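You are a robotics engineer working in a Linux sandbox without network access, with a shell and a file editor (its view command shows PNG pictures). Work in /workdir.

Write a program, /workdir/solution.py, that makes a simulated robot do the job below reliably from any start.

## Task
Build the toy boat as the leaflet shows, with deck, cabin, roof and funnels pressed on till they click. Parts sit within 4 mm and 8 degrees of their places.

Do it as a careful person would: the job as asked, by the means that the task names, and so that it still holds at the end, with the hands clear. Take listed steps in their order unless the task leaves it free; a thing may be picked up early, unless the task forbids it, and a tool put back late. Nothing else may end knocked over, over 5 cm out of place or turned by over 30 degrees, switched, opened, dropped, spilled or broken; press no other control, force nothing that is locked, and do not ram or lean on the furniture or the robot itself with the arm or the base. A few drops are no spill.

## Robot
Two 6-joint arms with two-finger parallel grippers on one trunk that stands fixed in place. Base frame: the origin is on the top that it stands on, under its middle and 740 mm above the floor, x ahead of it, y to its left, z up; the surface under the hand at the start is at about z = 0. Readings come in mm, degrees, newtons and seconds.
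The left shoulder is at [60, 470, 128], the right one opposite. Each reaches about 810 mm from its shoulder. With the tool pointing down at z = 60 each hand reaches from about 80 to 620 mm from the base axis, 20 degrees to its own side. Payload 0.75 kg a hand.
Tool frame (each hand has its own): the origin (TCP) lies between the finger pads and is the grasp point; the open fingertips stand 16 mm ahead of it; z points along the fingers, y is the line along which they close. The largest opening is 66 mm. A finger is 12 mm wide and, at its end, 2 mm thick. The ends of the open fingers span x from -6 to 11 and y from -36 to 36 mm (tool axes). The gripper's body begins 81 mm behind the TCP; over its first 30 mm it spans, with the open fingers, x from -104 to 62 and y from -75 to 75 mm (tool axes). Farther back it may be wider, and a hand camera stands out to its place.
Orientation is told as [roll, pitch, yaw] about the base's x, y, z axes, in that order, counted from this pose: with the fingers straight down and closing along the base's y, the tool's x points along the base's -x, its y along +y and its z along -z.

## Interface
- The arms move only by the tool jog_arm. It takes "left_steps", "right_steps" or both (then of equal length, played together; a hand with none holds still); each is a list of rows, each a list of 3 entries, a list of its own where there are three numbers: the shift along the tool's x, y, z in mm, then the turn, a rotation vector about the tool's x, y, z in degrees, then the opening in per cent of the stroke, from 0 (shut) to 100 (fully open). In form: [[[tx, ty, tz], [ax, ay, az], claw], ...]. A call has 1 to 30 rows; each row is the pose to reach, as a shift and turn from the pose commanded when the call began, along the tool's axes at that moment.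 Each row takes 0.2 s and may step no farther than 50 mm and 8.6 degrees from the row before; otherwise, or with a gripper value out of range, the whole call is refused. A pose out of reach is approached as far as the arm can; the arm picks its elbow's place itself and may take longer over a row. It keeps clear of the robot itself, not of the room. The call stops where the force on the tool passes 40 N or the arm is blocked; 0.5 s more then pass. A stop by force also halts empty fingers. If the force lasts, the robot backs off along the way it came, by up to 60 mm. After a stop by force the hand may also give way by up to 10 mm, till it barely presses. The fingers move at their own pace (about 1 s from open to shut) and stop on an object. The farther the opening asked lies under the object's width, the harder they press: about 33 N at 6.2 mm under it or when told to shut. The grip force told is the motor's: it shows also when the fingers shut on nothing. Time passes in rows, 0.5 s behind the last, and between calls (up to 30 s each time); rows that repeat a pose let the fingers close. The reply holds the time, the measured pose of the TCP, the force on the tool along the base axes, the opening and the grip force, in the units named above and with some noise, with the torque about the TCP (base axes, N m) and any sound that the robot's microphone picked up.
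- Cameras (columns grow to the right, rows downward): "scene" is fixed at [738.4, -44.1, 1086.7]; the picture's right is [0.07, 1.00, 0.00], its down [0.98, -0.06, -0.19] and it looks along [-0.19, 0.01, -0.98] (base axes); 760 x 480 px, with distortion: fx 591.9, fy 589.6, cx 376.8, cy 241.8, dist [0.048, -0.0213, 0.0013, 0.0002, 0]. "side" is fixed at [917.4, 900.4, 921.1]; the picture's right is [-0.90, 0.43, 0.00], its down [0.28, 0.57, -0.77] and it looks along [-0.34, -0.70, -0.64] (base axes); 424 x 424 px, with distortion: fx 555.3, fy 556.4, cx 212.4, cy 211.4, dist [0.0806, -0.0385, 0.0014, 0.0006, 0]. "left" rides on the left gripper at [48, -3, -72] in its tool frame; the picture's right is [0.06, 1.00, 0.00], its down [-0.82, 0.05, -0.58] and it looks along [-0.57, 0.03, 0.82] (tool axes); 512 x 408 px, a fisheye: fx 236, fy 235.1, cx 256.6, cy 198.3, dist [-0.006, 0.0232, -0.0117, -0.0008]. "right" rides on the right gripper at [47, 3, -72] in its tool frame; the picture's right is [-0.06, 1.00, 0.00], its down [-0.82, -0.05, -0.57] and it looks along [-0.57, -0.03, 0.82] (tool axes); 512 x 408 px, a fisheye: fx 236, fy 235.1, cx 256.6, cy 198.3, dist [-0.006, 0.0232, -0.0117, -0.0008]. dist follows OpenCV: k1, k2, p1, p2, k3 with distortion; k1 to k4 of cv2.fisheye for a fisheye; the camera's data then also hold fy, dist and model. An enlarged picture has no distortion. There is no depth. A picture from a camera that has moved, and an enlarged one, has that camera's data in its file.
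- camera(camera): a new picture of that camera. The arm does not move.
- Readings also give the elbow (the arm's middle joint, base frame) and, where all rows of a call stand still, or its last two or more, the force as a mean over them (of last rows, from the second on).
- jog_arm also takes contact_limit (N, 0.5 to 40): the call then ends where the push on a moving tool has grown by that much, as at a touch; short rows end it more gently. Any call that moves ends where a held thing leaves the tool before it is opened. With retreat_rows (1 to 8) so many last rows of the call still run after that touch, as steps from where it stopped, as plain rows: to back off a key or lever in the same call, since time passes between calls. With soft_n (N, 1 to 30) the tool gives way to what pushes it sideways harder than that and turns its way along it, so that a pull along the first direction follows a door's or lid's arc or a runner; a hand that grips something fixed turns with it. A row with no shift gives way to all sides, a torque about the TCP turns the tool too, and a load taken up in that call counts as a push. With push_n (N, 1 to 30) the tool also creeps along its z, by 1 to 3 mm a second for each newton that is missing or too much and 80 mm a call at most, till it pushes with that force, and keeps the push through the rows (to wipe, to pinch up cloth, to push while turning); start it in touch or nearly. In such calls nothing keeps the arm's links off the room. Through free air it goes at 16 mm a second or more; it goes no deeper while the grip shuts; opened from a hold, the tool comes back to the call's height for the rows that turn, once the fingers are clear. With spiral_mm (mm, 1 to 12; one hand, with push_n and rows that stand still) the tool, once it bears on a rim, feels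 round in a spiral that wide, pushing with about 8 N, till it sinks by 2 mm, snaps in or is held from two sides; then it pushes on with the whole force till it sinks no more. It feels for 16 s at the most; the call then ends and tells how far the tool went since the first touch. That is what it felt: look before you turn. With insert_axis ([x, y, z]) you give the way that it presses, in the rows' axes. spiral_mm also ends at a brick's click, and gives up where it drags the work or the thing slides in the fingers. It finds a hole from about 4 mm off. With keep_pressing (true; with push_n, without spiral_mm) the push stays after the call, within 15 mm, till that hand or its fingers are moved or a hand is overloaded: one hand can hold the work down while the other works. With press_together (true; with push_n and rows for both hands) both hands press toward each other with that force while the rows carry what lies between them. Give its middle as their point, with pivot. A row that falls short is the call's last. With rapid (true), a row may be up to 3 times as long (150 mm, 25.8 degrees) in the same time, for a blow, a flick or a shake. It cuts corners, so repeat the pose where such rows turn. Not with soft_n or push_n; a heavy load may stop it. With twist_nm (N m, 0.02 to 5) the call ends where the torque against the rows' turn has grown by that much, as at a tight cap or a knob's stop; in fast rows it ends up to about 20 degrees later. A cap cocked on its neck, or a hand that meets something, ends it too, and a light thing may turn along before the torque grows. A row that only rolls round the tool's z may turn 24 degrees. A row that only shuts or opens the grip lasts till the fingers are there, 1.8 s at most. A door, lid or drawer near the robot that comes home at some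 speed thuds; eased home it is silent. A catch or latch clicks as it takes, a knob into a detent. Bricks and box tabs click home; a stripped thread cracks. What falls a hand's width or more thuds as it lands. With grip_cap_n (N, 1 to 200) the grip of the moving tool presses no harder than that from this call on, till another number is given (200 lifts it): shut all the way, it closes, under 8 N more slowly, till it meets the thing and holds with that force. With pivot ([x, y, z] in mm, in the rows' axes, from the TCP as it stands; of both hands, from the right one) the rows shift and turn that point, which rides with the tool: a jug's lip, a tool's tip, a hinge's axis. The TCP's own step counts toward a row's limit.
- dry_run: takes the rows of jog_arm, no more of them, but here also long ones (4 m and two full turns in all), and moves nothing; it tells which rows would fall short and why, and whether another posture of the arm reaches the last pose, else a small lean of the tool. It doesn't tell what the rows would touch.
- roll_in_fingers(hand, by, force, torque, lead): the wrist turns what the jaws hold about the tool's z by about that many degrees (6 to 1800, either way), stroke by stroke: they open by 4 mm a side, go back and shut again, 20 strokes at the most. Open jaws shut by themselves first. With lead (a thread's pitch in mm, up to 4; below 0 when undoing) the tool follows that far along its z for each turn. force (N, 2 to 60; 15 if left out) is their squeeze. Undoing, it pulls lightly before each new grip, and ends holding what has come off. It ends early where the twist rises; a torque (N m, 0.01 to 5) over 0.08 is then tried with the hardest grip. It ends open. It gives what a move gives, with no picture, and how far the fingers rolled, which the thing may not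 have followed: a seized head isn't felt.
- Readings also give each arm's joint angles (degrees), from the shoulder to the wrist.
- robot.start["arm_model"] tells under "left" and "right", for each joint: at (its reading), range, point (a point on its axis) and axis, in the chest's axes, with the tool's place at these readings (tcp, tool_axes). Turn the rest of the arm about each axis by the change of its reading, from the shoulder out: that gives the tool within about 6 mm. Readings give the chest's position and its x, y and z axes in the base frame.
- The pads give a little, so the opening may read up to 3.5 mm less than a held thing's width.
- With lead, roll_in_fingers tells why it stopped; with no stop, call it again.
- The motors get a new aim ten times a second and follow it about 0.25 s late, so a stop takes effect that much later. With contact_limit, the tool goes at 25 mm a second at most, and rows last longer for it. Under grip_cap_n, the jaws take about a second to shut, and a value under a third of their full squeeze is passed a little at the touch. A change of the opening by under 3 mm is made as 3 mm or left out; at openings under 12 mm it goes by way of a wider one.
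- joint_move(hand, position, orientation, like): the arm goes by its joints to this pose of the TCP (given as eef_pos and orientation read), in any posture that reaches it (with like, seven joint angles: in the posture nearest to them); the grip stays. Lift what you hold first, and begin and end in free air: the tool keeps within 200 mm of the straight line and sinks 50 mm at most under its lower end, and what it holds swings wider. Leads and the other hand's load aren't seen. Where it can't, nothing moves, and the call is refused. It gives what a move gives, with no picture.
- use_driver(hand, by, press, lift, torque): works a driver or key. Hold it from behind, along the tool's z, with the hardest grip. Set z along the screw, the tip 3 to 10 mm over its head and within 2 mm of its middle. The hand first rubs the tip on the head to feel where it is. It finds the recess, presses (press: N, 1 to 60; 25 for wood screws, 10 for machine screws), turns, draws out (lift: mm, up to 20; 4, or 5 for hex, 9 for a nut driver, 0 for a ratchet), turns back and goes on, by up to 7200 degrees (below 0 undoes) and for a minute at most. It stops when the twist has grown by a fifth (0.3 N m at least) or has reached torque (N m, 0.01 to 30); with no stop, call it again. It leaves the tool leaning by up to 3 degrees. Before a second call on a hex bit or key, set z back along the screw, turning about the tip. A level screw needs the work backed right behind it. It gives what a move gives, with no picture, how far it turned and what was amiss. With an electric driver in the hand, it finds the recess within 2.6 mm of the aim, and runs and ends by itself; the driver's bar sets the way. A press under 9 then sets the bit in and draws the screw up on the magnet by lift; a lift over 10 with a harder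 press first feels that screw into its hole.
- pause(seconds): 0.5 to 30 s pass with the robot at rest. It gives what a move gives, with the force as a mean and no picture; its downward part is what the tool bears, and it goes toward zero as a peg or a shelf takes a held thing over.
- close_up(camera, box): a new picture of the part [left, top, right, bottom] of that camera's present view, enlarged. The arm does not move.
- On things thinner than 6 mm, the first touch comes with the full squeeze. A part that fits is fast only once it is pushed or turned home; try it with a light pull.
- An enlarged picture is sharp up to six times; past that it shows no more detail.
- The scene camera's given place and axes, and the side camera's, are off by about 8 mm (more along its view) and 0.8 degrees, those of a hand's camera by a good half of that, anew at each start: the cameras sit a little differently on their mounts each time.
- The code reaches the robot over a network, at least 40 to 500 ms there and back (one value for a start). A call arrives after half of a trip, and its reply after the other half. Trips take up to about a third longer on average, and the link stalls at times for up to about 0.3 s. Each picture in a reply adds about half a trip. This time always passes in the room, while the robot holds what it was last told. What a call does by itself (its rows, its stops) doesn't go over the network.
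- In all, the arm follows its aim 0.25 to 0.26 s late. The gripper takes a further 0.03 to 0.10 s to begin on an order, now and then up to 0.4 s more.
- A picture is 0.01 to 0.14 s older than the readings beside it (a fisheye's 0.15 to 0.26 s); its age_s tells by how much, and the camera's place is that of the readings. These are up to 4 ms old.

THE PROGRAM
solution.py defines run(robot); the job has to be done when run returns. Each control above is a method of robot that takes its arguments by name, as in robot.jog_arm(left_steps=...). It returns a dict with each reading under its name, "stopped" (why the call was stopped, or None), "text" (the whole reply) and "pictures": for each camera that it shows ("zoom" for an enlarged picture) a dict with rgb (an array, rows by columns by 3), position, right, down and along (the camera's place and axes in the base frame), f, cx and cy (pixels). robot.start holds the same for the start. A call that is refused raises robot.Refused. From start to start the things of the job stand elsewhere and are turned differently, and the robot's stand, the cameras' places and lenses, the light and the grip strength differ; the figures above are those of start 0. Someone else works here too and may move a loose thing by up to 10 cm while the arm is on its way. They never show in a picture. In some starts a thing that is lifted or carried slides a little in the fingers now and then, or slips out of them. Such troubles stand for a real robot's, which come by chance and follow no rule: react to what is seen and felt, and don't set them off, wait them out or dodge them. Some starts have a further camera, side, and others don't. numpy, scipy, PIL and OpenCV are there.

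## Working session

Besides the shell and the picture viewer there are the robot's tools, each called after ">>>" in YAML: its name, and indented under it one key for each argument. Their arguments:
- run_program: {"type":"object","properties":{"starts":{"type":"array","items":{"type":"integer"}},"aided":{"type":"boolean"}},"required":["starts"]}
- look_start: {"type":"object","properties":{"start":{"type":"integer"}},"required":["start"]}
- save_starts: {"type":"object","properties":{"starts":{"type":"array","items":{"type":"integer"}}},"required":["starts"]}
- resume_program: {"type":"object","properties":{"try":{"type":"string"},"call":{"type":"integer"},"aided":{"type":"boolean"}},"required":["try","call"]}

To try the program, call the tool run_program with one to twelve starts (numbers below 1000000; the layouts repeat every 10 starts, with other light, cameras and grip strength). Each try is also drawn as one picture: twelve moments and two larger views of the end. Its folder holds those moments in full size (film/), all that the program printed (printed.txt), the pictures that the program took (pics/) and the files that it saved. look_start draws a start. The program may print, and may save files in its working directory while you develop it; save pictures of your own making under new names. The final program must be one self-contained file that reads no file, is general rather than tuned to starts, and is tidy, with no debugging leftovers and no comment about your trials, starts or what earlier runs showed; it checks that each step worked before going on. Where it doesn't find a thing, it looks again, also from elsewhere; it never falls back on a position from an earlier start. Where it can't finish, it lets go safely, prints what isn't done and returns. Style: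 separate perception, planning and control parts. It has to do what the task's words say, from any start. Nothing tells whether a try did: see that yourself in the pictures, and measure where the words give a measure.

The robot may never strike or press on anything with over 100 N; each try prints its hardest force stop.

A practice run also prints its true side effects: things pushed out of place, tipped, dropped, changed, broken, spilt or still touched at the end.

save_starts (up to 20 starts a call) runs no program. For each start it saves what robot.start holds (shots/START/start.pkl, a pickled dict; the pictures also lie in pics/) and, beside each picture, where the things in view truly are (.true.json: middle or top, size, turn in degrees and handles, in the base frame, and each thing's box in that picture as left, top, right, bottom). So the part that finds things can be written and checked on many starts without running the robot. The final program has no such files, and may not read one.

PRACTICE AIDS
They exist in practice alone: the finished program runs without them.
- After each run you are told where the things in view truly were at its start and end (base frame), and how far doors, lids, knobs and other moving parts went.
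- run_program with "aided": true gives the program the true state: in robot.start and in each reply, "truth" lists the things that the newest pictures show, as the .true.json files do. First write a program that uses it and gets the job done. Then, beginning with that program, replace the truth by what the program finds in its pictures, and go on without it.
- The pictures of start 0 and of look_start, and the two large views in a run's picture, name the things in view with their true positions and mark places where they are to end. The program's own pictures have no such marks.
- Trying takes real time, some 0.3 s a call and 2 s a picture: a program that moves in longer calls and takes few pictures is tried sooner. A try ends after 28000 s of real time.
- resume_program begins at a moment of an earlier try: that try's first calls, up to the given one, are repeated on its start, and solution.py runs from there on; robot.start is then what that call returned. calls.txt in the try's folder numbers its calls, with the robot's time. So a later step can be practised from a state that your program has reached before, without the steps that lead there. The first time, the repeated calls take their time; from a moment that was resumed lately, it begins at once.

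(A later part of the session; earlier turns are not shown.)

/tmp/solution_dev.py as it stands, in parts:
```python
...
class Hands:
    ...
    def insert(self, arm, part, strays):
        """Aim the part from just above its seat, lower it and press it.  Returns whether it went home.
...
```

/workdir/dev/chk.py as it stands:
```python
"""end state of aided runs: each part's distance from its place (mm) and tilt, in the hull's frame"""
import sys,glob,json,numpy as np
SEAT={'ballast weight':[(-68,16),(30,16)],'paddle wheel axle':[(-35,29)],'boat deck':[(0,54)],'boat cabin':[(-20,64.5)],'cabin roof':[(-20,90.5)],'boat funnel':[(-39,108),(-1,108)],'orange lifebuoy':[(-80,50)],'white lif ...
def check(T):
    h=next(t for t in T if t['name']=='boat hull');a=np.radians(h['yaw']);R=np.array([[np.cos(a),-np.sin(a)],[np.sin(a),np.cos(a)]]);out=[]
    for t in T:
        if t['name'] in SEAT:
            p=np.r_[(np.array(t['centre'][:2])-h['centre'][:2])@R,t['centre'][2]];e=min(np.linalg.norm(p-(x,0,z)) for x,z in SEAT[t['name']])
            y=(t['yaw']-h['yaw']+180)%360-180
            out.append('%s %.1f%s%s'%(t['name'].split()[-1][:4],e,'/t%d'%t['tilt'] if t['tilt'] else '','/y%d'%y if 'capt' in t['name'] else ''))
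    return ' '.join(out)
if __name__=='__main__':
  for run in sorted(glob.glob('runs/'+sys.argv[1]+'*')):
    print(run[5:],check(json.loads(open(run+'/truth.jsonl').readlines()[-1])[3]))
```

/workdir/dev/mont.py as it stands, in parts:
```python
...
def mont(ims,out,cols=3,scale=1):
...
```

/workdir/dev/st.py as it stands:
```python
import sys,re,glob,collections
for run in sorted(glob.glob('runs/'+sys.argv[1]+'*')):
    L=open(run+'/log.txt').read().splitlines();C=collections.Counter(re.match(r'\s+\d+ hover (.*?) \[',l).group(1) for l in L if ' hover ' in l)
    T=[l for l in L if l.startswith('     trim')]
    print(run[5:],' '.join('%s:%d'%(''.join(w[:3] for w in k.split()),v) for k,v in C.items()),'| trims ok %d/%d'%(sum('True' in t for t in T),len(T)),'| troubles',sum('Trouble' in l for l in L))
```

>>> run_program:
  starts: [43,44,45,46,47,48,49,50,51,52,53,54]
  aided: true

```text
start 43: the program ran to its end; ended at 1134 s after 605 calls; force stops 0; side effects: none; picture: runs/031_start43/film.png
truly, at the start (base frame, mm): boat hull middle [481.0, -47.0, 20.0], turned 89.0 degrees; ballast weight middle [611.0, -302.0, 15.0], turned 174.0 degrees; ballast weight middle [617.0, -252.0, 15.0], turned 174.0 degrees; paddle wheel axle middle [495.0, -260.0, 31.0], turned 174.0 degrees; boat mast middle [429.0, 258.0, 51.0], turned 92.0 degrees; toy captain middle [484.0, 261.0, 25.0], turned 92.0 degrees; orange lifebuoy middle [547.0, 255.0, 9.0], turned 92.0 degrees; white lifebuoy middle [611.0, 258.0, 9.0], turned 92.0 degrees; boat deck middle [513.0, -369.0, 22.0], turned 174.0 degrees; boat cabin middle [609.0, 151.0, 24.0], turned 92.0 degrees; cabin roof middle [529.0, 147.0, 15.0], turned 92.0 degrees; boat funnel middle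 [435.0, 118.0, 22.0], turned 92.0 degrees; boat funnel middle [432.0, 176.0, 22.0], turned 92.0 degrees; small red t-shirt middle [204.0, -254.0, 11.0], its own corners (two of the hem, then the upper outer ends) [[95.0, -281.0, 12.0], [95.0, -207.0, 8.0], [174.0, -188.0, 9.0], [176.0, -319.0, 11.0]], the middle of its top edge [92.0, -259.0, 8.0], 27% lying open; boat leaflet middle [198.0, 119.0, 133.0], turned 89.0 degrees; deck parts tray middle [524.0, -318.0, 7.0], turned 84.0 degrees
truly, at the end (base frame, mm): boat hull middle [398.0, -33.0, 20.0], turned 124.0 degrees; ballast weight middle [382.0, -8.0, 16.0], turned -57.0 degrees; ballast weight middle [435.0, -89.0, 16.0], turned 123.0 degrees; paddle wheel axle middle [418.0, -61.0, 29.0], turned -146.0 degrees; boat mast middle [355.0, 29.0, 92.0], turned 64.0 degrees; toy captain middle [375.0, 1.0, 66.0], turned 123.0 degrees; orange lifebuoy middle [442.0, -101.0, 50.0], turned 113.0 degrees; white lifebuoy middle [442.0, -100.0, 60.0], turned 94.0 degrees; boat deck middle [398.0, -33.0, 54.0], turned 124.0 degrees; boat cabin middle [409.0, -50.0, 65.0], turned 123.0 degrees; cabin roof middle [409.0, -50.0, 91.0], turned 123.0 degrees; boat funnel middle [420.0, -67.0, 108.0], turned 109.0 degrees; boat funnel middle [398.0, -33.0, 108.0], turned 33.0 degrees; deck parts tray middle [524.0, -318.0, 7.0], turned 84.0 degrees; small red t-shirt middle [204.0, -254.0, 11.0], its own corners (two of the hem, then the upper outer ends) [[95.0, -281.0, 12.0], [95.0, -207.0, 8.0], [174.0, -188.0, 9.0], [176.0, -319.0, 11.0]], the middle of its top edge [92.0, -259.0, 8.0], 27% lying open; cabin parts tray middle [522.0, 192.0, 9.0], turned 92.0 degrees
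46 Trouble: the orange buoy is not where it was
99 Trouble: the berth cannot be cleared
293 Trouble: the right arm was stopped in row 6 (right hand): the held thing left the tool
604 The boat is built.
605 t 1110.7 real 1334 cpu 202

start 44: the program ran to its end; ended at 1177 s after 627 calls; force stops 0; side effects: none; picture: runs/031_start44/film.png
truly, at the start (base frame, mm): boat hull middle [485.0, -66.0, 20.0], turned 123.0 degrees; ballast weight middle [600.0, -328.0, 15.0], turned 170.0 degrees; ballast weight middle [608.0, -279.0, 15.0], turned 170.0 degrees; paddle wheel axle middle [486.0, -280.0, 31.0], turned 170.0 degrees; boat mast middle [405.0, 258.0, 51.0], turned 91.0 degrees; toy captain middle [460.0, 258.0, 25.0], turned 91.0 degrees; orange lifebuoy middle [523.0, 251.0, 9.0], turned 91.0 degrees; white lifebuoy middle [587.0, 251.0, 9.0], turned 91.0 degrees; boat deck middle [498.0, -390.0, 22.0], turned 170.0 degrees; boat cabin middle [581.0, 144.0, 24.0], turned 91.0 degrees; cabin roof middle [501.0, 144.0, 15.0], turned 91.0 degrees; boat funnel middle [406.0, 118.0, 22.0], turned 91.0 degrees; boat funnel middle [406.0, 176.0, 22.0], turned 91.0 degrees; boat leaflet middle [198.0, 104.0, 133.0], turned 88.0 degrees; small red t-shirt middle [204.0, -254.0, 11.0], its own corners (two of the hem, then the upper outer ends) [[95.0, -281.0, 12.0], [95.0, -207.0, 8.0], [174.0, -188.0, 9.0], [176.0, -319.0, 11.0]], the middle of its top edge [92.0, -259.0, 8.0], 27% lying open; cabin parts tray middle [496.0, 189.0, 9.0], turned 91.0 degrees
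truly, at the end (base frame, mm): boat hull middle [390.0, -26.0, 20.0], turned 126.0 degrees; ballast weight middle [430.0, -81.0, 16.0], turned 125.0 degrees; ballast weight middle [373.0, -2.0, 16.0], turned -55.0 degrees; paddle wheel axle middle [411.0, -55.0, 29.0], turned -144.0 degrees; boat mast middle [346.0, 36.0, 92.0], turned 66.0 degrees; toy captain middle [366.0, 8.0, 66.0], turned 126.0 degrees; orange lifebuoy middle [438.0, -91.0, 50.0], turned 110.0 degrees; white lifebuoy middle [438.0, -91.0, 60.0], turned 83.0 degrees; boat deck middle [390.0, -26.0, 54.0], turned 126.0 degrees; boat cabin middle [402.0, -42.0, 65.0], turned 126.0 degrees; cabin roof middle [402.0, -42.0, 90.0], turned 126.0 degrees; boat funnel middle [413.0, -58.0, 108.0], turned 144.0 degrees; boat funnel middle [390.0, -26.0, 108.0], turned 36.0 degrees; deck parts tray middle [512.0, -340.0, 7.0], turned 80.0 degrees; small red t-shirt middle [204.0, -254.0, 11.0], its own corners (two of the hem, then the upper outer ends) [[95.0, -281.0, 12.0], [95.0, -207.0, 8.0], [174.0, -188.0, 9.0], [176.0, -319.0, 11.0]], the middle of its top edge [92.0, -259.0, 8.0], 27% lying open; cabin parts tray middle [496.0, 189.0, 9.0], turned 91.0 degrees
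626 The boat is built.
627 t 1147.5 real 1327 cpu 168

start 45: the program ran to its end; ended at 1095 s after 550 calls; force stops 0; side effects: none; picture: runs/031_start45/film.png
truly, at the start (base frame, mm): boat hull middle [445.0, -101.0, 20.0], turned 111.0 degrees; ballast weight middle [598.0, -337.0, 15.0], turned 174.0 degrees; ballast weight middle [603.0, -288.0, 15.0], turned 174.0 degrees; paddle wheel axle middle [482.0, -296.0, 31.0], turned 174.0 degrees; boat mast middle [414.0, 257.0, 51.0], turned 91.0 degrees; toy captain middle [469.0, 258.0, 25.0], turned 91.0 degrees; orange lifebuoy middle [532.0, 252.0, 9.0], turned 91.0 degrees; white lifebuoy middle [596.0, 253.0, 9.0], turned 91.0 degrees; boat deck middle [500.0, -405.0, 22.0], turned 174.0 degrees; boat cabin middle [591.0, 146.0, 24.0], turned 91.0 degrees; cabin roof middle [511.0, 144.0, 15.0], turned 91.0 degrees; boat funnel middle [416.0, 117.0, 22.0], turned 91.0 degrees; boat funnel middle [415.0, 175.0, 22.0], turned 91.0 degrees; boat leaflet middle [188.0, 75.0, 133.0], turned 92.0 degrees; small red t-shirt middle [204.0, -254.0, 11.0], its own corners (two of the hem, then the upper outer ends) [[95.0, -281.0, 12.0], [95.0, -207.0, 8.0], [174.0, -188.0, 9.0], [176.0, -319.0, 11.0]], the middle of its top edge [92.0, -259.0, 8.0], 27% lying open; deck parts tray middle [511.0, -354.0, 7.0], turned 84.0 degrees
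truly, at the end (base frame, mm): boat hull middle [384.0, -25.0, 20.0], turned 127.0 degrees; ballast weight middle [425.0, -80.0, 16.0], turned 126.0 degrees; ballast weight middle [366.0, -2.0, 16.0], turned -53.0 degrees; paddle wheel axle middle [405.0, -53.0, 29.0], turned -143.0 degrees; boat mast middle [339.0, 35.0, 92.0], turned 69.0 degrees; toy captain middle [359.0, 8.0, 66.0], turned 128.0 degrees; orange lifebuoy middle [433.0, -90.0, 50.0], turned 75.0 degrees; white lifebuoy middle [432.0, -90.0, 60.0], turned 7.0 degrees; boat deck middle [384.0, -25.0, 54.0], turned 127.0 degrees; boat cabin middle [396.0, -41.0, 65.0], turned 127.0 degrees; cabin roof middle [396.0, -41.0, 90.0], turned 127.0 degrees; boat funnel middle [408.0, -57.0, 108.0], turned 97.0 degrees; boat funnel middle [384.0, -25.0, 108.0], turned 40.0 degrees; deck parts tray middle [511.0, -354.0, 7.0], turned 84.0 degrees; small red t-shirt middle [204.0, -254.0, 11.0], its own corners (two of the hem, then the upper outer ends) [[95.0, -281.0, 12.0], [95.0, -207.0, 8.0], [174.0, -188.0, 9.0], [176.0, -319.0, 11.0]], the middle of its top edge [92.0, -259.0, 8.0], 27% lying open; cabin parts tray middle [505.0, 189.0, 9.0], turned 91.0 degrees
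549 The boat is built.
550 t 1065.6 real 1235 cpu 145

start 46: the program ran to its end; ended at 1132 s after 609 calls; force stops 0; side effects: none; picture: runs/031_start46/film.png
truly, at the start (base frame, mm): boat hull middle [463.0, -84.0, 20.0], turned 120.0 degrees; ballast weight middle [596.0, -336.0, 15.0], turned 172.0 degrees; ballast weight middle [603.0, -286.0, 15.0], turned 172.0 degrees; paddle wheel axle middle [481.0, -291.0, 31.0], turned 172.0 degrees; boat mast middle [424.0, 268.0, 51.0], turned 94.0 degrees; toy captain middle [478.0, 272.0, 25.0], turned 94.0 degrees; orange lifebuoy middle [542.0, 268.0, 9.0], turned 94.0 degrees; white lifebuoy middle [606.0, 272.0, 9.0], turned 94.0 degrees; boat deck middle [496.0, -401.0, 22.0], turned 172.0 degrees; boat cabin middle [606.0, 165.0, 24.0], turned 94.0 degrees; cabin roof middle [526.0, 160.0, 15.0], turned 94.0 degrees; boat funnel middle [433.0, 129.0, 22.0], turned 94.0 degrees; boat funnel middle [429.0, 187.0, 22.0], turned 94.0 degrees; boat leaflet middle [190.0, 73.0, 133.0], turned 83.0 degrees; small red t-shirt middle [204.0, -254.0, 11.0], its own corners (two of the hem, then the upper outer ends) [[95.0, -281.0, 12.0], [95.0, -207.0, 8.0], [174.0, -188.0, 9.0], [176.0, -319.0, 11.0]], the middle of its top edge [92.0, -259.0, 8.0], 27% lying open; deck parts tray middle [508.0, -350.0, 7.0], turned 82.0 degrees
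truly, at the end (base frame, mm): boat hull middle [395.0, -25.0, 20.0], turned 126.0 degrees; ballast weight middle [379.0, 0.0, 16.0], turned -54.0 degrees; ballast weight middle [434.0, -80.0, 16.0], turned 126.0 degrees; paddle wheel axle middle [415.0, -54.0, 29.0], turned -144.0 degrees; boat mast middle [352.0, 37.0, 92.0], turned 64.0 degrees; toy captain middle [371.0, 10.0, 66.0], turned 109.0 degrees; orange lifebuoy middle [443.0, -89.0, 50.0], turned 92.0 degrees; white lifebuoy middle [442.0, -91.0, 60.0], turned 31.0 degrees; boat deck middle [395.0, -25.0, 54.0], turned 125.0 degrees; boat cabin middle [407.0, -41.0, 65.0], turned 125.0 degrees; cabin roof middle [407.0, -41.0, 91.0], turned 125.0 degrees; boat funnel middle [418.0, -57.0, 108.0], turned 109.0 degrees; boat funnel middle [395.0, -24.0, 108.0], turned 33.0 degrees; deck parts tray middle [508.0, -350.0, 7.0], turned 82.0 degrees; small red t-shirt middle [204.0, -254.0, 11.0], its own corners (two of the hem, then the upper outer ends) [[95.0, -281.0, 12.0], [95.0, -207.0, 8.0], [174.0, -188.0, 9.0], [176.0, -319.0, 11.0]], the middle of its top edge [92.0, -259.0, 8.0], 27% lying open; cabin parts tray middle [518.0, 204.0, 9.0], turned 94.0 degrees
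608 The boat is built.
609 t 1096.8 real 1285 cpu 166

start 47: the program ran to its end; ended at 1073 s after 555 calls; force stops 0; side effects: none; picture: runs/031_start47/film.png
truly, at the start (base frame, mm): boat hull middle [477.0, -72.0, 20.0], turned 101.0 degrees; ballast weight middle [600.0, -336.0, 15.0], turned 176.0 degrees; ballast weight middle [604.0, -286.0, 15.0], turned 176.0 degrees; paddle wheel axle middle [483.0, -298.0, 31.0], turned 176.0 degrees; boat mast middle [409.0, 257.0, 51.0], turned 92.0 degrees; toy captain middle [464.0, 259.0, 25.0], turned 92.0 degrees; orange lifebuoy middle [527.0, 253.0, 9.0], turned 92.0 degrees; white lifebuoy middle [591.0, 256.0, 9.0], turned 92.0 degrees; boat deck middle [504.0, -407.0, 22.0], turned 176.0 degrees; boat cabin middle [588.0, 149.0, 24.0], turned 92.0 degrees; cabin roof middle [508.0, 146.0, 15.0], turned 92.0 degrees; boat funnel middle [414.0, 117.0, 22.0], turned 92.0 degrees; boat funnel middle [412.0, 175.0, 22.0], turned 92.0 degrees; boat leaflet middle [186.0, 145.0, 133.0], turned 81.0 degrees; small red t-shirt middle [204.0, -254.0, 11.0], its own corners (two of the hem, then the upper outer ends) [[95.0, -281.0, 12.0], [95.0, -207.0, 8.0], [174.0, -188.0, 9.0], [176.0, -319.0, 11.0]], the middle of its top edge [92.0, -259.0, 8.0], 27% lying open; cabin parts tray middle [502.0, 190.0, 9.0], turned 92.0 degrees
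truly, at the end (base frame, mm): boat hull middle [396.0, -28.0, 20.0], turned 124.0 degrees; ballast weight middle [435.0, -85.0, 16.0], turned 124.0 degrees; ballast weight middle [380.0, -4.0, 16.0], turned -56.0 degrees; paddle wheel axle middle [416.0, -57.0, 29.0], turned -146.0 degrees; boat mast middle [354.0, 34.0, 92.0], turned 63.0 degrees; toy captain middle [373.0, 5.0, 66.0], turned 124.0 degrees; orange lifebuoy middle [442.0, -96.0, 50.0], turned 154.0 degrees; white lifebuoy middle [441.0, -96.0, 60.0], turned 94.0 degrees; boat deck middle [396.0, -28.0, 54.0], turned 124.0 degrees; boat cabin middle [407.0, -45.0, 65.0], turned 123.0 degrees; cabin roof middle [407.0, -45.0, 91.0], turned 123.0 degrees; boat funnel middle [396.0, -28.0, 108.0], turned 91.0 degrees; boat funnel middle [418.0, -61.0, 108.0], turned -162.0 degrees; deck parts tray middle [513.0, -355.0, 7.0], turned 86.0 degrees; small red t-shirt middle [204.0, -254.0, 11.0], its own corners (two of the hem, then the upper outer ends) [[95.0, -281.0, 12.0], [95.0, -207.0, 8.0], [174.0, -188.0, 9.0], [176.0, -319.0, 11.0]], the middle of its top edge [92.0, -259.0, 8.0], 27% lying open; cabin parts tray middle [501.0, 190.0, 9.0], turned 92.0 degrees
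554 The boat is built.
555 t 1047.7 real 1199 cpu 141

start 48: the program ran to its end; ended at 1036 s after 558 calls; force stops 0; side effects: none; picture: runs/031_start48/film.png
truly, at the start (base frame, mm): boat hull middle [459.0, -77.0, 20.0], turned 87.0 degrees; ballast weight middle [584.0, -327.0, 15.0], turned 168.0 degrees; ballast weight middle [594.0, -278.0, 15.0], turned 168.0 degrees; paddle wheel axle middle [472.0, -275.0, 31.0], turned 168.0 degrees; boat mast middle [421.0, 266.0, 51.0], turned 86.0 degrees; toy captain middle [476.0, 262.0, 25.0], turned 86.0 degrees; orange lifebuoy middle [538.0, 250.0, 9.0], turned 86.0 degrees; white lifebuoy middle [602.0, 246.0, 9.0], turned 86.0 degrees; boat deck middle [480.0, -386.0, 22.0], turned 168.0 degrees; boat cabin middle [588.0, 139.0, 24.0], turned 86.0 degrees; cabin roof middle [508.0, 145.0, 15.0], turned 86.0 degrees; boat funnel middle [411.0, 126.0, 22.0], turned 86.0 degrees; boat funnel middle [415.0, 184.0, 22.0], turned 86.0 degrees; boat leaflet middle [178.0, 130.0, 133.0], turned 86.0 degrees; cabin parts tray middle [506.0, 190.0, 9.0], turned 86.0 degrees; small red t-shirt middle [204.0, -254.0, 11.0], its own corners (two of the hem, then the upper outer ends) [[95.0, -281.0, 12.0], [95.0, -207.0, 8.0], [174.0, -188.0, 9.0], [176.0, -319.0, 11.0]], the middle of its top edge [92.0, -259.0, 8.0], 27% lying open
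truly, at the end (base frame, mm): boat hull middle [401.0, -30.0, 20.0], turned 122.0 degrees; ballast weight middle [386.0, -4.0, 16.0], turned -59.0 degrees; ballast weight middle [437.0, -86.0, 16.0], turned 122.0 degrees; paddle wheel axle middle [420.0, -60.0, 29.0], turned -148.0 degrees; boat mast middle [361.0, 34.0, 92.0], turned 63.0 degrees; toy captain middle [379.0, 5.0, 66.0], turned 122.0 degrees; orange lifebuoy middle [444.0, -98.0, 50.0], turned 139.0 degrees; white lifebuoy middle [444.0, -98.0, 60.0], turned 139.0 degrees; boat deck middle [401.0, -30.0, 54.0], turned 122.0 degrees; boat cabin middle [411.0, -47.0, 65.0], turned 122.0 degrees; cabin roof middle [411.0, -47.0, 91.0], turned 122.0 degrees; boat funnel middle [422.0, -63.0, 108.0], turned 109.0 degrees; boat funnel middle [401.0, -30.0, 108.0], turned 33.0 degrees; deck parts tray middle [496.0, -336.0, 7.0], turned 78.0 degrees; small red t-shirt middle [204.0, -254.0, 11.0], its own corners (two of the hem, then the upper outer ends) [[95.0, -281.0, 12.0], [95.0, -207.0, 8.0], [174.0, -188.0, 9.0], [176.0, -319.0, 11.0]], the middle of its top edge [92.0, -259.0, 8.0], 27% lying open; cabin parts tray middle [506.0, 190.0, 9.0], turned 86.0 degrees
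557 The boat is built.
558 t 1016.0 real 1186 cpu 143

start 49: the program ran to its end; ended at 1194 s after 570 calls; force stops 0; side effects: none; picture: runs/031_start49/film.png
truly, at the start (base frame, mm): boat hull middle [484.0, -39.0, 20.0], turned 85.0 degrees; ballast weight middle [612.0, -339.0, 15.0], turned 175.0 degrees; ballast weight middle [616.0, -289.0, 15.0], turned 175.0 degrees; paddle wheel axle middle [495.0, -300.0, 31.0], turned 175.0 degrees; boat mast middle [395.0, 268.0, 51.0], turned 94.0 degrees; toy captain middle [450.0, 271.0, 25.0], turned 94.0 degrees; orange lifebuoy middle [513.0, 267.0, 9.0], turned 94.0 degrees; white lifebuoy middle [577.0, 272.0, 9.0], turned 94.0 degrees; boat deck middle [516.0, -409.0, 22.0], turned 175.0 degrees; boat cabin middle [577.0, 164.0, 24.0], turned 94.0 degrees; cabin roof middle [497.0, 159.0, 15.0], turned 94.0 degrees; boat funnel middle [404.0, 128.0, 22.0], turned 94.0 degrees; boat funnel middle [400.0, 186.0, 22.0], turned 94.0 degrees; boat leaflet middle [196.0, 136.0, 133.0], turned 88.0 degrees; cabin parts tray middle [489.0, 204.0, 9.0], turned 94.0 degrees; small red t-shirt middle [204.0, -254.0, 11.0], its own corners (two of the hem, then the upper outer ends) [[95.0, -281.0, 12.0], [95.0, -207.0, 8.0], [174.0, -188.0, 9.0], [176.0, -319.0, 11.0]], the middle of its top edge [92.0, -259.0, 8.0], 27% lying open
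truly, at the end (base frame, mm): boat hull middle [392.0, -26.0, 20.0], turned 125.0 degrees; ballast weight middle [375.0, -2.0, 16.0], turned -55.0 degrees; ballast weight middle [430.0, -81.0, 16.0], turned 126.0 degrees; paddle wheel axle middle [412.0, -55.0, 29.0], turned -145.0 degrees; boat mast middle [348.0, 35.0, 92.0], turned 65.0 degrees; toy captain middle [368.0, 8.0, 66.0], turned 125.0 degrees; orange lifebuoy middle [439.0, -93.0, 50.0], turned 111.0 degrees; white lifebuoy middle [439.0, -93.0, 60.0], turned 109.0 degrees; boat deck middle [392.0, -26.0, 54.0], turned 125.0 degrees; boat cabin middle [403.0, -43.0, 65.0], turned 125.0 degrees; cabin roof middle [403.0, -43.0, 91.0], turned 125.0 degrees; boat funnel middle [392.0, -26.0, 108.0], turned 94.0 degrees; boat funnel middle [414.0, -59.0, 108.0], turned -160.0 degrees; deck parts tray middle [525.0, -358.0, 7.0], turned 85.0 degrees; small red t-shirt middle [204.0, -254.0, 11.0], its own corners (two of the hem, then the upper outer ends) [[95.0, -281.0, 12.0], [95.0, -207.0, 8.0], [174.0, -188.0, 9.0], [176.0, -319.0, 11.0]], the middle of its top edge [92.0, -259.0, 8.0], 27% lying open; cabin parts tray middle [489.0, 204.0, 9.0], turned 94.0 degrees
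119 Trouble: the hull is not where it was
569 The boat is built.
570 t 1167.7 real 1228 cpu 146

start 50: the program ran to its end; ended at 974 s after 551 calls; force stops 0; side effects: none; picture: runs/031_start50/film.png
truly, at the start (base frame, mm): boat hull middle [494.0, -88.0, 20.0], turned 85.0 degrees; ballast weight middle [594.0, -323.0, 15.0], turned 175.0 degrees; ballast weight middle [598.0, -274.0, 15.0], turned 175.0 degrees; paddle wheel axle middle [477.0, -285.0, 31.0], turned 175.0 degrees; boat mast middle [412.0, 262.0, 51.0], turned 97.0 degrees; toy captain middle [467.0, 268.0, 25.0], turned 97.0 degrees; orange lifebuoy middle [530.0, 268.0, 9.0], turned 97.0 degrees; white lifebuoy middle [594.0, 275.0, 9.0], turned 97.0 degrees; boat deck middle [498.0, -394.0, 22.0], turned 175.0 degrees; boat cabin middle [599.0, 168.0, 24.0], turned 97.0 degrees; cabin roof middle [520.0, 159.0, 15.0], turned 97.0 degrees; boat funnel middle [429.0, 123.0, 22.0], turned 97.0 degrees; boat funnel middle [422.0, 180.0, 22.0], turned 97.0 degrees; boat leaflet middle [196.0, 156.0, 133.0], turned 87.0 degrees; cabin parts tray middle [510.0, 203.0, 9.0], turned 97.0 degrees; small red t-shirt middle [204.0, -254.0, 11.0], its own corners (two of the hem, then the upper outer ends) [[95.0, -281.0, 12.0], [95.0, -207.0, 8.0], [174.0, -188.0, 9.0], [176.0, -319.0, 11.0]], the middle of its top edge [92.0, -259.0, 8.0], 27% lying open
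truly, at the end (base frame, mm): boat hull middle [391.0, -32.0, 20.0], turned 126.0 degrees; ballast weight middle [375.0, -8.0, 16.0], turned -54.0 degrees; ballast weight middle [432.0, -87.0, 16.0], turned 126.0 degrees; paddle wheel axle middle [413.0, -61.0, 29.0], turned -144.0 degrees; boat mast middle [347.0, 28.0, 92.0], turned 66.0 degrees; toy captain middle [367.0, 2.0, 66.0], turned 151.0 degrees; orange lifebuoy middle [440.0, -97.0, 50.0], turned 108.0 degrees; white lifebuoy middle [440.0, -97.0, 60.0], turned 86.0 degrees; boat deck middle [391.0, -32.0, 54.0], turned 126.0 degrees; boat cabin middle [403.0, -49.0, 65.0], turned 125.0 degrees; cabin roof middle [403.0, -49.0, 91.0], turned 125.0 degrees; boat funnel middle [415.0, -65.0, 108.0], turned 110.0 degrees; boat funnel middle [392.0, -32.0, 108.0], turned 20.0 degrees; deck parts tray middle [507.0, -342.0, 7.0], turned 85.0 degrees; small red t-shirt middle [204.0, -254.0, 11.0], its own corners (two of the hem, then the upper outer ends) [[95.0, -281.0, 12.0], [95.0, -207.0, 8.0], [174.0, -188.0, 9.0], [176.0, -319.0, 11.0]], the middle of its top edge [92.0, -259.0, 8.0], 27% lying open; cabin parts tray middle [510.0, 203.0, 9.0], turned 97.0 degrees
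550 The boat is built.
551 t 946.6 real 1105 cpu 149

start 51: the program ran to its end; ended at 1097 s after 580 calls; force stops 0; side effects: none; picture: runs/031_start51/film.png
truly, at the start (base frame, mm): boat hull middle [479.0, -74.0, 20.0], turned 115.0 degrees; ballast weight middle [602.0, -302.0, 15.0], turned -170.0 degrees; ballast weight middle [594.0, -252.0, 15.0], turned -170.0 degrees; paddle wheel axle middle [479.0, -294.0, 31.0], turned -170.0 degrees; boat mast middle [397.0, 260.0, 51.0], turned 95.0 degrees; toy captain middle [452.0, 265.0, 25.0], turned 95.0 degrees; orange lifebuoy middle [515.0, 262.0, 9.0], turned 95.0 degrees; white lifebuoy middle [579.0, 267.0, 9.0], turned 95.0 degrees; boat deck middle [527.0, -394.0, 22.0], turned -170.0 degrees; boat cabin middle [581.0, 160.0, 24.0], turned 95.0 degrees; cabin roof middle [501.0, 154.0, 15.0], turned 95.0 degrees; boat funnel middle [408.0, 121.0, 22.0], turned 95.0 degrees; boat funnel middle [404.0, 179.0, 22.0], turned 95.0 degrees; boat leaflet middle [193.0, 72.0, 133.0], turned 89.0 degrees; small red t-shirt middle [204.0, -254.0, 11.0], its own corners (two of the hem, then the upper outer ends) [[95.0, -281.0, 12.0], [95.0, -207.0, 8.0], [174.0, -188.0, 9.0], [176.0, -319.0, 11.0]], the middle of its top edge [92.0, -259.0, 8.0], 27% lying open; cabin parts tray middle [492.0, 198.0, 9.0], turned 95.0 degrees
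truly, at the end (base frame, mm): boat hull middle [394.0, -27.0, 20.0], turned 126.0 degrees; ballast weight middle [378.0, -2.0, 16.0], turned -54.0 degrees; ballast weight middle [435.0, -83.0, 16.0], turned -53.0 degrees; paddle wheel axle middle [415.0, -55.0, 29.0], turned -145.0 degrees; boat mast middle [349.0, 34.0, 92.0], turned 67.0 degrees; toy captain middle [370.0, 6.0, 66.0], turned 127.0 degrees; orange lifebuoy middle [443.0, -92.0, 50.0], turned 73.0 degrees; white lifebuoy middle [442.0, -92.0, 60.0], turned 96.0 degrees; boat deck middle [394.0, -27.0, 54.0], turned 126.0 degrees; boat cabin middle [406.0, -43.0, 65.0], turned 126.0 degrees; cabin roof middle [406.0, -43.0, 90.0], turned 126.0 degrees; boat funnel middle [394.0, -27.0, 108.0], turned 81.0 degrees; boat funnel middle [418.0, -59.0, 108.0], turned -158.0 degrees; deck parts tray middle [523.0, -342.0, 7.0], turned 100.0 degrees; small red t-shirt middle [204.0, -254.0, 11.0], its own corners (two of the hem, then the upper outer ends) [[95.0, -281.0, 12.0], [95.0, -207.0, 8.0], [174.0, -188.0, 9.0], [176.0, -319.0, 11.0]], the middle of its top edge [92.0, -259.0, 8.0], 27% lying open; cabin parts tray middle [492.0, 198.0, 9.0], turned 95.0 degrees
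579 The boat is built.
580 t 1075.7 real 1185 cpu 148

start 52: the program ran to its end; ended at 279 s after 111 calls; force stops 0; side effects: none; picture: runs/031_start52/film.png
truly, at the start (base frame, mm): boat hull middle [480.0, -78.0, 20.0], turned 77.0 degrees; ballast weight middle [605.0, -308.0, 15.0], turned 175.0 degrees; ballast weight middle [609.0, -258.0, 15.0], turned 175.0 degrees; paddle wheel axle middle [488.0, -268.0, 31.0], turned 175.0 degrees; boat mast middle [418.0, 259.0, 51.0], turned 88.0 degrees; toy captain middle [473.0, 257.0, 25.0], turned 88.0 degrees; orange lifebuoy middle [536.0, 248.0, 9.0], turned 88.0 degrees; white lifebuoy middle [600.0, 246.0, 9.0], turned 88.0 degrees; boat deck middle [508.0, -377.0, 22.0], turned 175.0 degrees; boat cabin middle [590.0, 139.0, 24.0], turned 88.0 degrees; cabin roof middle [510.0, 141.0, 15.0], turned 88.0 degrees; boat funnel middle [414.0, 119.0, 22.0], turned 88.0 degrees; boat funnel middle [416.0, 177.0, 22.0], turned 88.0 degrees; small red t-shirt middle [204.0, -254.0, 11.0], its own corners (two of the hem, then the upper outer ends) [[95.0, -281.0, 12.0], [95.0, -207.0, 8.0], [174.0, -188.0, 9.0], [176.0, -319.0, 11.0]], the middle of its top edge [92.0, -259.0, 8.0], 27% lying open; boat leaflet middle [193.0, 76.0, 133.0], turned 99.0 degrees; deck parts tray middle [518.0, -326.0, 7.0], turned 85.0 degrees
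truly, at the end (base frame, mm): boat hull middle [480.0, -78.0, 20.0], turned 77.0 degrees; ballast weight middle [605.0, -308.0, 15.0], turned 175.0 degrees; ballast weight middle [609.0, -258.0, 15.0], turned 175.0 degrees; paddle wheel axle middle [488.0, -268.0, 31.0], turned 175.0 degrees; boat mast middle [418.0, 259.0, 51.0], turned 88.0 degrees; toy captain middle [473.0, 257.0, 25.0], turned 87.0 degrees; orange lifebuoy middle [536.0, 248.0, 9.0], turned 88.0 degrees; white lifebuoy middle [600.0, 246.0, 9.0], turned 88.0 degrees; boat deck middle [508.0, -377.0, 22.0], turned 175.0 degrees; boat cabin middle [590.0, 139.0, 24.0], turned 88.0 degrees; cabin roof middle [510.0, 141.0, 15.0], turned 88.0 degrees; boat funnel middle [414.0, 119.0, 22.0], turned 88.0 degrees; boat funnel middle [416.0, 177.0, 22.0], turned 88.0 degrees; deck parts tray middle [518.0, -326.0, 7.0], turned 85.0 degrees; small red t-shirt middle [204.0, -254.0, 11.0], its own corners (two of the hem, then the upper outer ends) [[95.0, -281.0, 12.0], [95.0, -207.0, 8.0], [174.0, -188.0, 9.0], [176.0, -319.0, 11.0]], the middle of its top edge [92.0, -259.0, 8.0], 27% lying open; cabin parts tray middle [506.0, 186.0, 9.0], turned 88.0 degrees
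26 Trouble: the orange buoy is not where it was
35 Trouble: the orange buoy is not where it was
45 Trouble: the orange buoy is not where it was
55 Trouble: the orange buoy is not where it was
65 Trouble: the orange buoy is not where it was
75 Trouble: the orange buoy is not where it was
87 Trouble: the orange buoy is not where it was
97 Trouble: the orange buoy is not where it was
107 Trouble: the orange buoy is not where it was
110 Not on the boat: aft weight, fore weight, axle, deck, cabin, roof, aft funnel, fore funnel, orange buoy, white
111 t 278.9 real 486 cpu 107

start 53: the program ran to its end; ended at 994 s after 530 calls; force stops 0; side effects: none; picture: runs/031_start53/film.png
truly, at the start (base frame, mm): boat hull middle [481.0, -47.0, 20.0], turned 89.0 degrees; ballast weight middle [611.0, -302.0, 15.0], turned 174.0 degrees; ballast weight middle [617.0, -252.0, 15.0], turned 174.0 degrees; paddle wheel axle middle [495.0, -260.0, 31.0], turned 174.0 degrees; boat mast middle [429.0, 258.0, 51.0], turned 92.0 degrees; toy captain middle [484.0, 261.0, 25.0], turned 92.0 degrees; orange lifebuoy middle [547.0, 255.0, 9.0], turned 92.0 degrees; white lifebuoy middle [611.0, 258.0, 9.0], turned 92.0 degrees; boat deck middle [513.0, -369.0, 22.0], turned 174.0 degrees; boat cabin middle [609.0, 151.0, 24.0], turned 92.0 degrees; cabin roof middle [529.0, 147.0, 15.0], turned 92.0 degrees; boat funnel middle [435.0, 118.0, 22.0], turned 92.0 degrees; boat funnel middle [432.0, 176.0, 22.0], turned 92.0 degrees; boat leaflet middle [198.0, 119.0, 133.0], turned 89.0 degrees; cabin parts tray middle [522.0, 192.0, 9.0], turned 92.0 degrees; small red t-shirt middle [204.0, -254.0, 11.0], its own corners (two of the hem, then the upper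 outer ends) [[95.0, -281.0, 12.0], [95.0, -207.0, 8.0], [174.0, -188.0, 9.0], [176.0, -319.0, 11.0]], the middle of its top edge [92.0, -259.0, 8.0], 27% lying open
truly, at the end (base frame, mm): boat hull middle [398.0, -32.0, 20.0], turned 123.0 degrees; ballast weight middle [382.0, -6.0, 16.0], turned -57.0 degrees; ballast weight middle [434.0, -89.0, 16.0], turned 123.0 degrees; paddle wheel axle middle [418.0, -60.0, 29.0], turned -147.0 degrees; boat mast middle [358.0, 32.0, 92.0], turned 62.0 degrees; toy captain middle [376.0, 3.0, 66.0], turned 123.0 degrees; orange lifebuoy middle [442.0, -99.0, 50.0], turned 156.0 degrees; white lifebuoy middle [442.0, -98.0, 60.0], turned 94.0 degrees; boat deck middle [398.0, -32.0, 54.0], turned 123.0 degrees; boat cabin middle [409.0, -49.0, 65.0], turned 122.0 degrees; cabin roof middle [409.0, -49.0, 91.0], turned 122.0 degrees; boat funnel middle [420.0, -65.0, 108.0], turned 92.0 degrees; boat funnel middle [398.0, -32.0, 108.0], turned 32.0 degrees; deck parts tray middle [524.0, -318.0, 7.0], turned 84.0 degrees; small red t-shirt middle [204.0, -254.0, 11.0], its own corners (two of the hem, then the upper outer ends) [[95.0, -281.0, 12.0], [95.0, -207.0, 8.0], [174.0, -188.0, 9.0], [176.0, -319.0, 11.0]], the middle of its top edge [92.0, -259.0, 8.0], 27% lying open; cabin parts tray middle [522.0, 192.0, 9.0], turned 92.0 degrees
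529 The boat is built.
530 t 969.4 real 1148 cpu 146

start 54: the program ran to its end; ended at 483 s after 251 calls; force stops 0; side effects: none; picture: runs/031_start54/film.png
truly, at the start (base frame, mm): boat hull middle [485.0, -66.0, 20.0], turned 123.0 degrees; ballast weight middle [600.0, -328.0, 15.0], turned 170.0 degrees; ballast weight middle [608.0, -279.0, 15.0], turned 170.0 degrees; paddle wheel axle middle [486.0, -280.0, 31.0], turned 170.0 degrees; boat mast middle [405.0, 258.0, 51.0], turned 91.0 degrees; toy captain middle [460.0, 258.0, 25.0], turned 91.0 degrees; orange lifebuoy middle [523.0, 251.0, 9.0], turned 91.0 degrees; white lifebuoy middle [587.0, 251.0, 9.0], turned 91.0 degrees; boat deck middle [498.0, -390.0, 22.0], turned 170.0 degrees; boat cabin middle [581.0, 144.0, 24.0], turned 91.0 degrees; cabin roof middle [501.0, 144.0, 15.0], turned 91.0 degrees; boat funnel middle [406.0, 118.0, 22.0], turned 91.0 degrees; boat funnel middle [406.0, 176.0, 22.0], turned 91.0 degrees; boat leaflet middle [198.0, 104.0, 133.0], turned 88.0 degrees; cabin parts tray middle [496.0, 189.0, 9.0], turned 91.0 degrees; small red t-shirt middle [204.0, -254.0, 11.0], its own corners (two of the hem, then the upper outer ends) [[95.0, -281.0, 12.0], [95.0, -207.0, 8.0], [174.0, -188.0, 9.0], [176.0, -319.0, 11.0]], the middle of its top edge [92.0, -259.0, 8.0], 27% lying open
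truly, at the end (base frame, mm): boat hull middle [394.0, -35.0, 20.0], turned 126.0 degrees; ballast weight middle [611.0, -299.0, 12.0], turned 145.0 degrees; ballast weight middle [432.0, -90.0, 16.0], turned 125.0 degrees; paddle wheel axle middle [518.0, -284.0, 30.0], turned 170.0 degrees; boat mast middle [405.0, 258.0, 51.0], turned 91.0 degrees; toy captain middle [460.0, 258.0, 25.0], turned 91.0 degrees; orange lifebuoy middle [370.0, -164.0, 5.0], turned 21.0 degrees; white lifebuoy middle [341.0, -264.0, 5.0], turned -3.0 degrees; boat deck middle [498.0, -390.0, 22.0], turned 170.0 degrees; boat cabin middle [581.0, 144.0, 24.0], turned 91.0 degrees; cabin roof middle [501.0, 144.0, 15.0], turned 91.0 degrees; boat funnel middle [406.0, 118.0, 22.0], turned 91.0 degrees; boat funnel middle [406.0, 176.0, 22.0], turned 91.0 degrees; deck parts tray middle [512.0, -340.0, 7.0], turned 80.0 degrees; small red t-shirt middle [204.0, -254.0, 11.0], its own corners (two of the hem, then the upper outer ends) [[95.0, -281.0, 12.0], [95.0, -207.0, 8.0], [174.0, -188.0, 9.0], [176.0, -319.0, 11.0]], the middle of its top edge [92.0, -259.0, 8.0], 27% lying open; cabin parts tray middle [496.0, 189.0, 9.0], turned 91.0 degrees
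198 Trouble: the right arm was stopped in row 6 (right hand): the held thing left the tool
207 Trouble: no arm can take the fore weight to the boat where it stands
213 Trouble: no arm can take the fore weight to the boat where it stands
219 Trouble: no arm can take the fore weight to the boat where it stands
225 Trouble: no arm can take the fore weight to the boat where it stands
231 Trouble: no arm can take the fore weight to the boat where it stands
237 Trouble: no arm can take the fore weight to the boat where it stands
243 Trouble: no arm can take the fore weight to the boat where it stands
250 Trouble: no arm can take the fore weight to the boat where it stands
250 Not on the boat: fore weight, axle, deck, cabin, roof, aft funnel, fore funnel, orange buoy, white buoy, capta
251 t 356.4 real 748 cpu 186
```

```bash
cd /workdir && python dev/chk.py 031; python dev/st.py 031; python dev/moves.py 031; sed -n 14,34p runs/031_start52/log.txt | cut -c1-200; ls runs/031_start52/fit_* | head -8; cat dev/mont.py
```

```text
031_start43 weig 0.8 weig 1.1 axle 1.1/t11 mast 1.1 capt 1.0/y-1 life 1.8 life 1.0 deck 0.0 cabi 0.7 roof 0.7 funn 1.7 funn 1.0
031_start44 weig 0.0 weig 0.7 axle 0.8/t11 mast 0.8 capt 0.7/y0 life 1.0 life 1.0 deck 0.0 cabi 0.6 roof 0.6 funn 0.5 funn 1.0
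031_start45 weig 0.7 weig 1.0 axle 0.1/t11 mast 1.0 capt 0.6/y1 life 1.4 life 1.1 deck 0.0 cabi 0.5 roof 0.5 funn 1.0 funn 1.0
031_start46 weig 1.8 weig 1.0 axle 0.9/t11 mast 1.7 capt 1.2/y-17 life 1.2 life 1.3 deck 0.0 cabi 0.6 roof 0.6 funn 0.5 funn 1.9
031_start47 weig 1.2 weig 1.2 axle 0.4/t11 mast 1.1 capt 1.9/y0 life 2.1 life 1.7 deck 0.0 cabi 0.7 roof 0.7 funn 1.0 funn 0.7
031_start48 weig 1.1 weig 1.7 axle 0.6/t11 mast 0.5 capt 0.7/y0 life 0.6 life 0.6 deck 0.0 cabi 0.8 roof 0.8 funn 0.3 funn 1.0
031_start49 weig 0.6 weig 1.2 axle 0.3/t11 mast 1.3 capt 0.4/y0 life 1.8 life 1.8 deck 0.0 cabi 0.9 roof 0.9 funn 1.0 funn 1.1
031_start50 weig 1.7 weig 1.0 axle 1.6/t11 mast 1.6 capt 0.7/y25 life 2.0 life 2.0 deck 0.0 cabi 1.0 roof 1.0 funn 1.8 funn 0.9
031_start51 weig 1.8 weig 1.4 axle 0.5/t11 mast 0.6 capt 1.2/y1 life 2.0 life 1.0 deck 0.0 cabi 0.6 roof 0.6 funn 1.0 funn 1.2
031_start52 weig 215.6 weig 183.7 axle 156.7 mast 277.6 capt 297.4/y10 life 412.7 life 428.0 deck 302.0 cabi 265.9 roof 252.5 funn 225.6 funn 277.5
031_start53 weig 0.9 weig 1.0 axle 1.6/t11 mast 1.4 capt 0.9/y0 life 0.4 life 1.2 deck 0.0 cabi 0.6 roof 0.6 funn 0.8 funn 1.0
031_start54 weig 273.9/t90 weig 2.0 axle 243.7/t33 mast 241.6 capt 277.5/y-35 life 105.8 life 200.0 deck 371.3 cabi 265.4 roof 229.9 funn 176.6 funn 228.9
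031_start43 aftwei:6 forwei:2 axl:1 dec:1 cab:1 roo:1 aftfun:1 forfun:1 orabuo:1 whibuo:1 cap:1 mas:1 | trims ok 30/36 | troubles 3
031_start44 aftwei:6 forwei:1 axl:1 dec:1 cab:1 roo:1 aftfun:1 forfun:1 orabuo:1 whibuo:1 cap:1 mas:1 | trims ok 30/36 | troubles 0
031_start45 aftwei:3 forwei:1 axl:1 dec:1 cab:1 roo:1 aftfun:1 forfun:1 orabuo:1 whibuo:1 cap:1 mas:1 | trims ok 27/31 | troubles 0
031_start46 aftwei:6 forwei:1 axl:1 dec:1 cab:1 roo:1 aftfun:1 forfun:2 orabuo:1 whibuo:1 cap:1 mas:1 | trims ok 27/35 | troubles 0
031_start47 aftwei:1 forwei:2 axl:1 dec:1 cab:1 roo:1 aftfun:1 forfun:2 orabuo:1 whibuo:1 cap:1 mas:1 | trims ok 27/31 | troubles 0
031_start48 aftwei:3 forwei:1 axl:1 dec:1 cab:1 roo:1 aftfun:1 forfun:1 orabuo:1 whibuo:1 cap:1 mas:1 | trims ok 26/31 | troubles 0
031_start49 aftwei:2 forwei:2 axl:1 dec:1 cab:1 roo:1 aftfun:1 forfun:1 orabuo:1 whibuo:1 cap:1 mas:1 | trims ok 27/31 | troubles 1
031_start50 aftwei:2 forwei:2 axl:1 dec:1 cab:1 roo:1 aftfun:1 forfun:1 orabuo:1 whibuo:1 cap:1 mas:1 | trims ok 27/31 | troubles 0
031_start51 aftwei:2 forwei:4 axl:1 dec:1 cab:1 roo:1 aftfun:1 forfun:1 orabuo:1 whibuo:1 cap:1 mas:1 | trims ok 31/33 | troubles 0
031_start52  | trims ok 0/0 | troubles 9
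031_start53 aftwei:1 forwei:1 axl:1 dec:1 cab:1 roo:1 aftfun:1 forfun:1 orabuo:1 whibuo:1 cap:1 mas:1 | trims ok 25/29 | troubles 0
031_start54 aftwei:3 | trims ok 8/10 | troubles 9
031_start43 43 46 91.7 orange lifebuoy [393.0, -2.0, 5.0] 108.0 -> [329.0, 50.0, 5.0] 112.0 tilt 0
031_start44 38 42 93.0 boat funnel [406.0, 176.0, 22.0] 91.0 -> [455.0, 156.0, 22.0] 64.0 tilt 0
031_start49 116 119 257.2 boat hull [484.0, -39.0, 20.0] 85.0 -> [451.0, -122.0, 20.0] 86.0 tilt 0
031_start51 44 47 101.5 boat hull [479.0, -74.0, 20.0] 115.0 -> [534.0, -103.0, 20.0] 117.0 tilt 0
031_start53 20 23 59.2 orange lifebuoy [547.0, 255.0, 9.0] 92.0 -> [529.0, 216.0, 9.0] 96.0 tilt 0
031_start54 136 139 241.6 paddle wheel axle [486.0, -280.0, 31.0] 170.0 -> [518.0, -284.0, 30.0] 170.0 tilt 33
   found 19 scene mast m0.73 c0.61 [384.1 273.8   3.8] h89 lean1
   found 20 scene captain m0.87 c0.73 [440.7 272.2   4. ] h89 lean1
== checkpoint call 20 t 17.2 real 159 cpu 26
-- take 20 orange buoy [502.8 262.7   4. ] left t20 h-31 cost0 open46
     see 22 left orange buoy m0.70 c0.12 s0.99 [-13.1 -32.9  -0.6] [1.8 1.1 2.1]
     see 24 left orange buoy m0.56 c0.14 s0.99 [-1.  -0.2  1.6] [ 0.4 -0.5 -1.2]
     see 24 left orange buoy wide m0.57 c0.14 s0.99 [-0.9 -0.1  1.7] [ 0.4 -0.5 -0.1]
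     see 26 left orange buoy m0.53 c0.10 s0.99 [-0.3  0.3  0.2] [ 0.  -0.1 -0.3]
     see 26 left orange buoy wide m0.53 c0.10 s0.99 [-0.3  0.4  0.2] [ 0.1 -0.2 -0. ]
## 26 Trouble: the orange buoy is not where it was
   found 30 scene orange buoy m0.94 c0.97 [538.5 256.8   4. ] h89 lean0
== checkpoint call 30 t 66.5 real 207 cpu 34
-- take 30 orange buoy [538.5 256.8   4. ] left t30 h-91 cost0 open46
     see 33 left orange buoy m0.60 c0.18 s0.99 [-1.2 -1.  -0. ] [ 0.9 -0.6  0.6]
     see 33 left orange buoy wide m0.61 c0.18 s0.99 [-1.2 -1.  -0.1] [ 0.9 -0.7 -0. ]
     see 35 left orange buoy m0.54 c0.13 s0.99 [-0.1 -0.3  0.6] [ 0.1 -0.1  0. ]
     see 35 left orange buoy wide m0.54 c0.11 s0.99 [ 0.4 -0.2  0.8] [ 0.1  1.3 -0. ]
## 35 Trouble: the orange buoy is not where it was
   found 40 scene orange buoy m0.94 c0.97 [540.  255.8   4. ] h89 lean0
== checkpoint call 40 t 90.9 real 237 cpu 42
-- take 40 orange buoy [540.  255.8   4. ] left t30 h-91 cost0 open46
runs/031_start52/fit_0022.jpg
runs/031_start52/fit_0024.jpg
runs/031_start52/fit_0026.jpg
runs/031_start52/fit_0033.jpg
runs/031_start52/fit_0035.jpg
runs/031_start52/fit_0043.jpg
runs/031_start52/fit_0045.jpg
runs/031_start52/fit_0053.jpg
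import cv2,numpy as np,sys
def mont(ims,out,cols=3,scale=1):
    ims=[cv2.imread(f) if isinstance(f,str) else f for f in ims]
    h=max(i.shape[0] for i in ims); w=max(i.shape[1] for i in ims)
    ims=[cv2.copyMakeBorder(i,0,h-i.shape[0],0,w-i.shape[1],0) for i in ims]
    cols=min(cols,len(ims))
    while len(ims)%cols: ims.append(np.zeros_like(ims[0]))
    M=np.vstack([np.hstack(ims[k:k+cols]) for k in range(0,len(ims),cols)])
    if scale!=1: M=cv2.resize(M,None,fx=scale,fy=scale,interpolation=cv2.INTER_AREA if scale<1 else cv2.INTER_CUBIC)
    cv2.imwrite(out,M)
if __name__=='__main__': mont(sys.argv[3:],sys.argv[1],int(sys.argv[2]))
```

```bash
cd /workdir && r=runs/031_start52; ls $r/view_00[23]* | head; python - <<'EOF'
import sys;sys.path.insert(0,'/workdir/dev')
from mont import mont
r='/workdir/runs/031_start52/'
mont([r+'fit_0022.jpg',r+'fit_0026.jpg',r+'fit_0035.jpg',r+'view_0026_0.jpg'],'/tmp/m.png',2,0.8)
EOF
```

```text
runs/031_start52/view_0022_0.jpg
runs/031_start52/view_0024_0.jpg
runs/031_start52/view_0026_0.jpg
runs/031_start52/view_0033_0.jpg
runs/031_start52/view_0035_0.jpg
```

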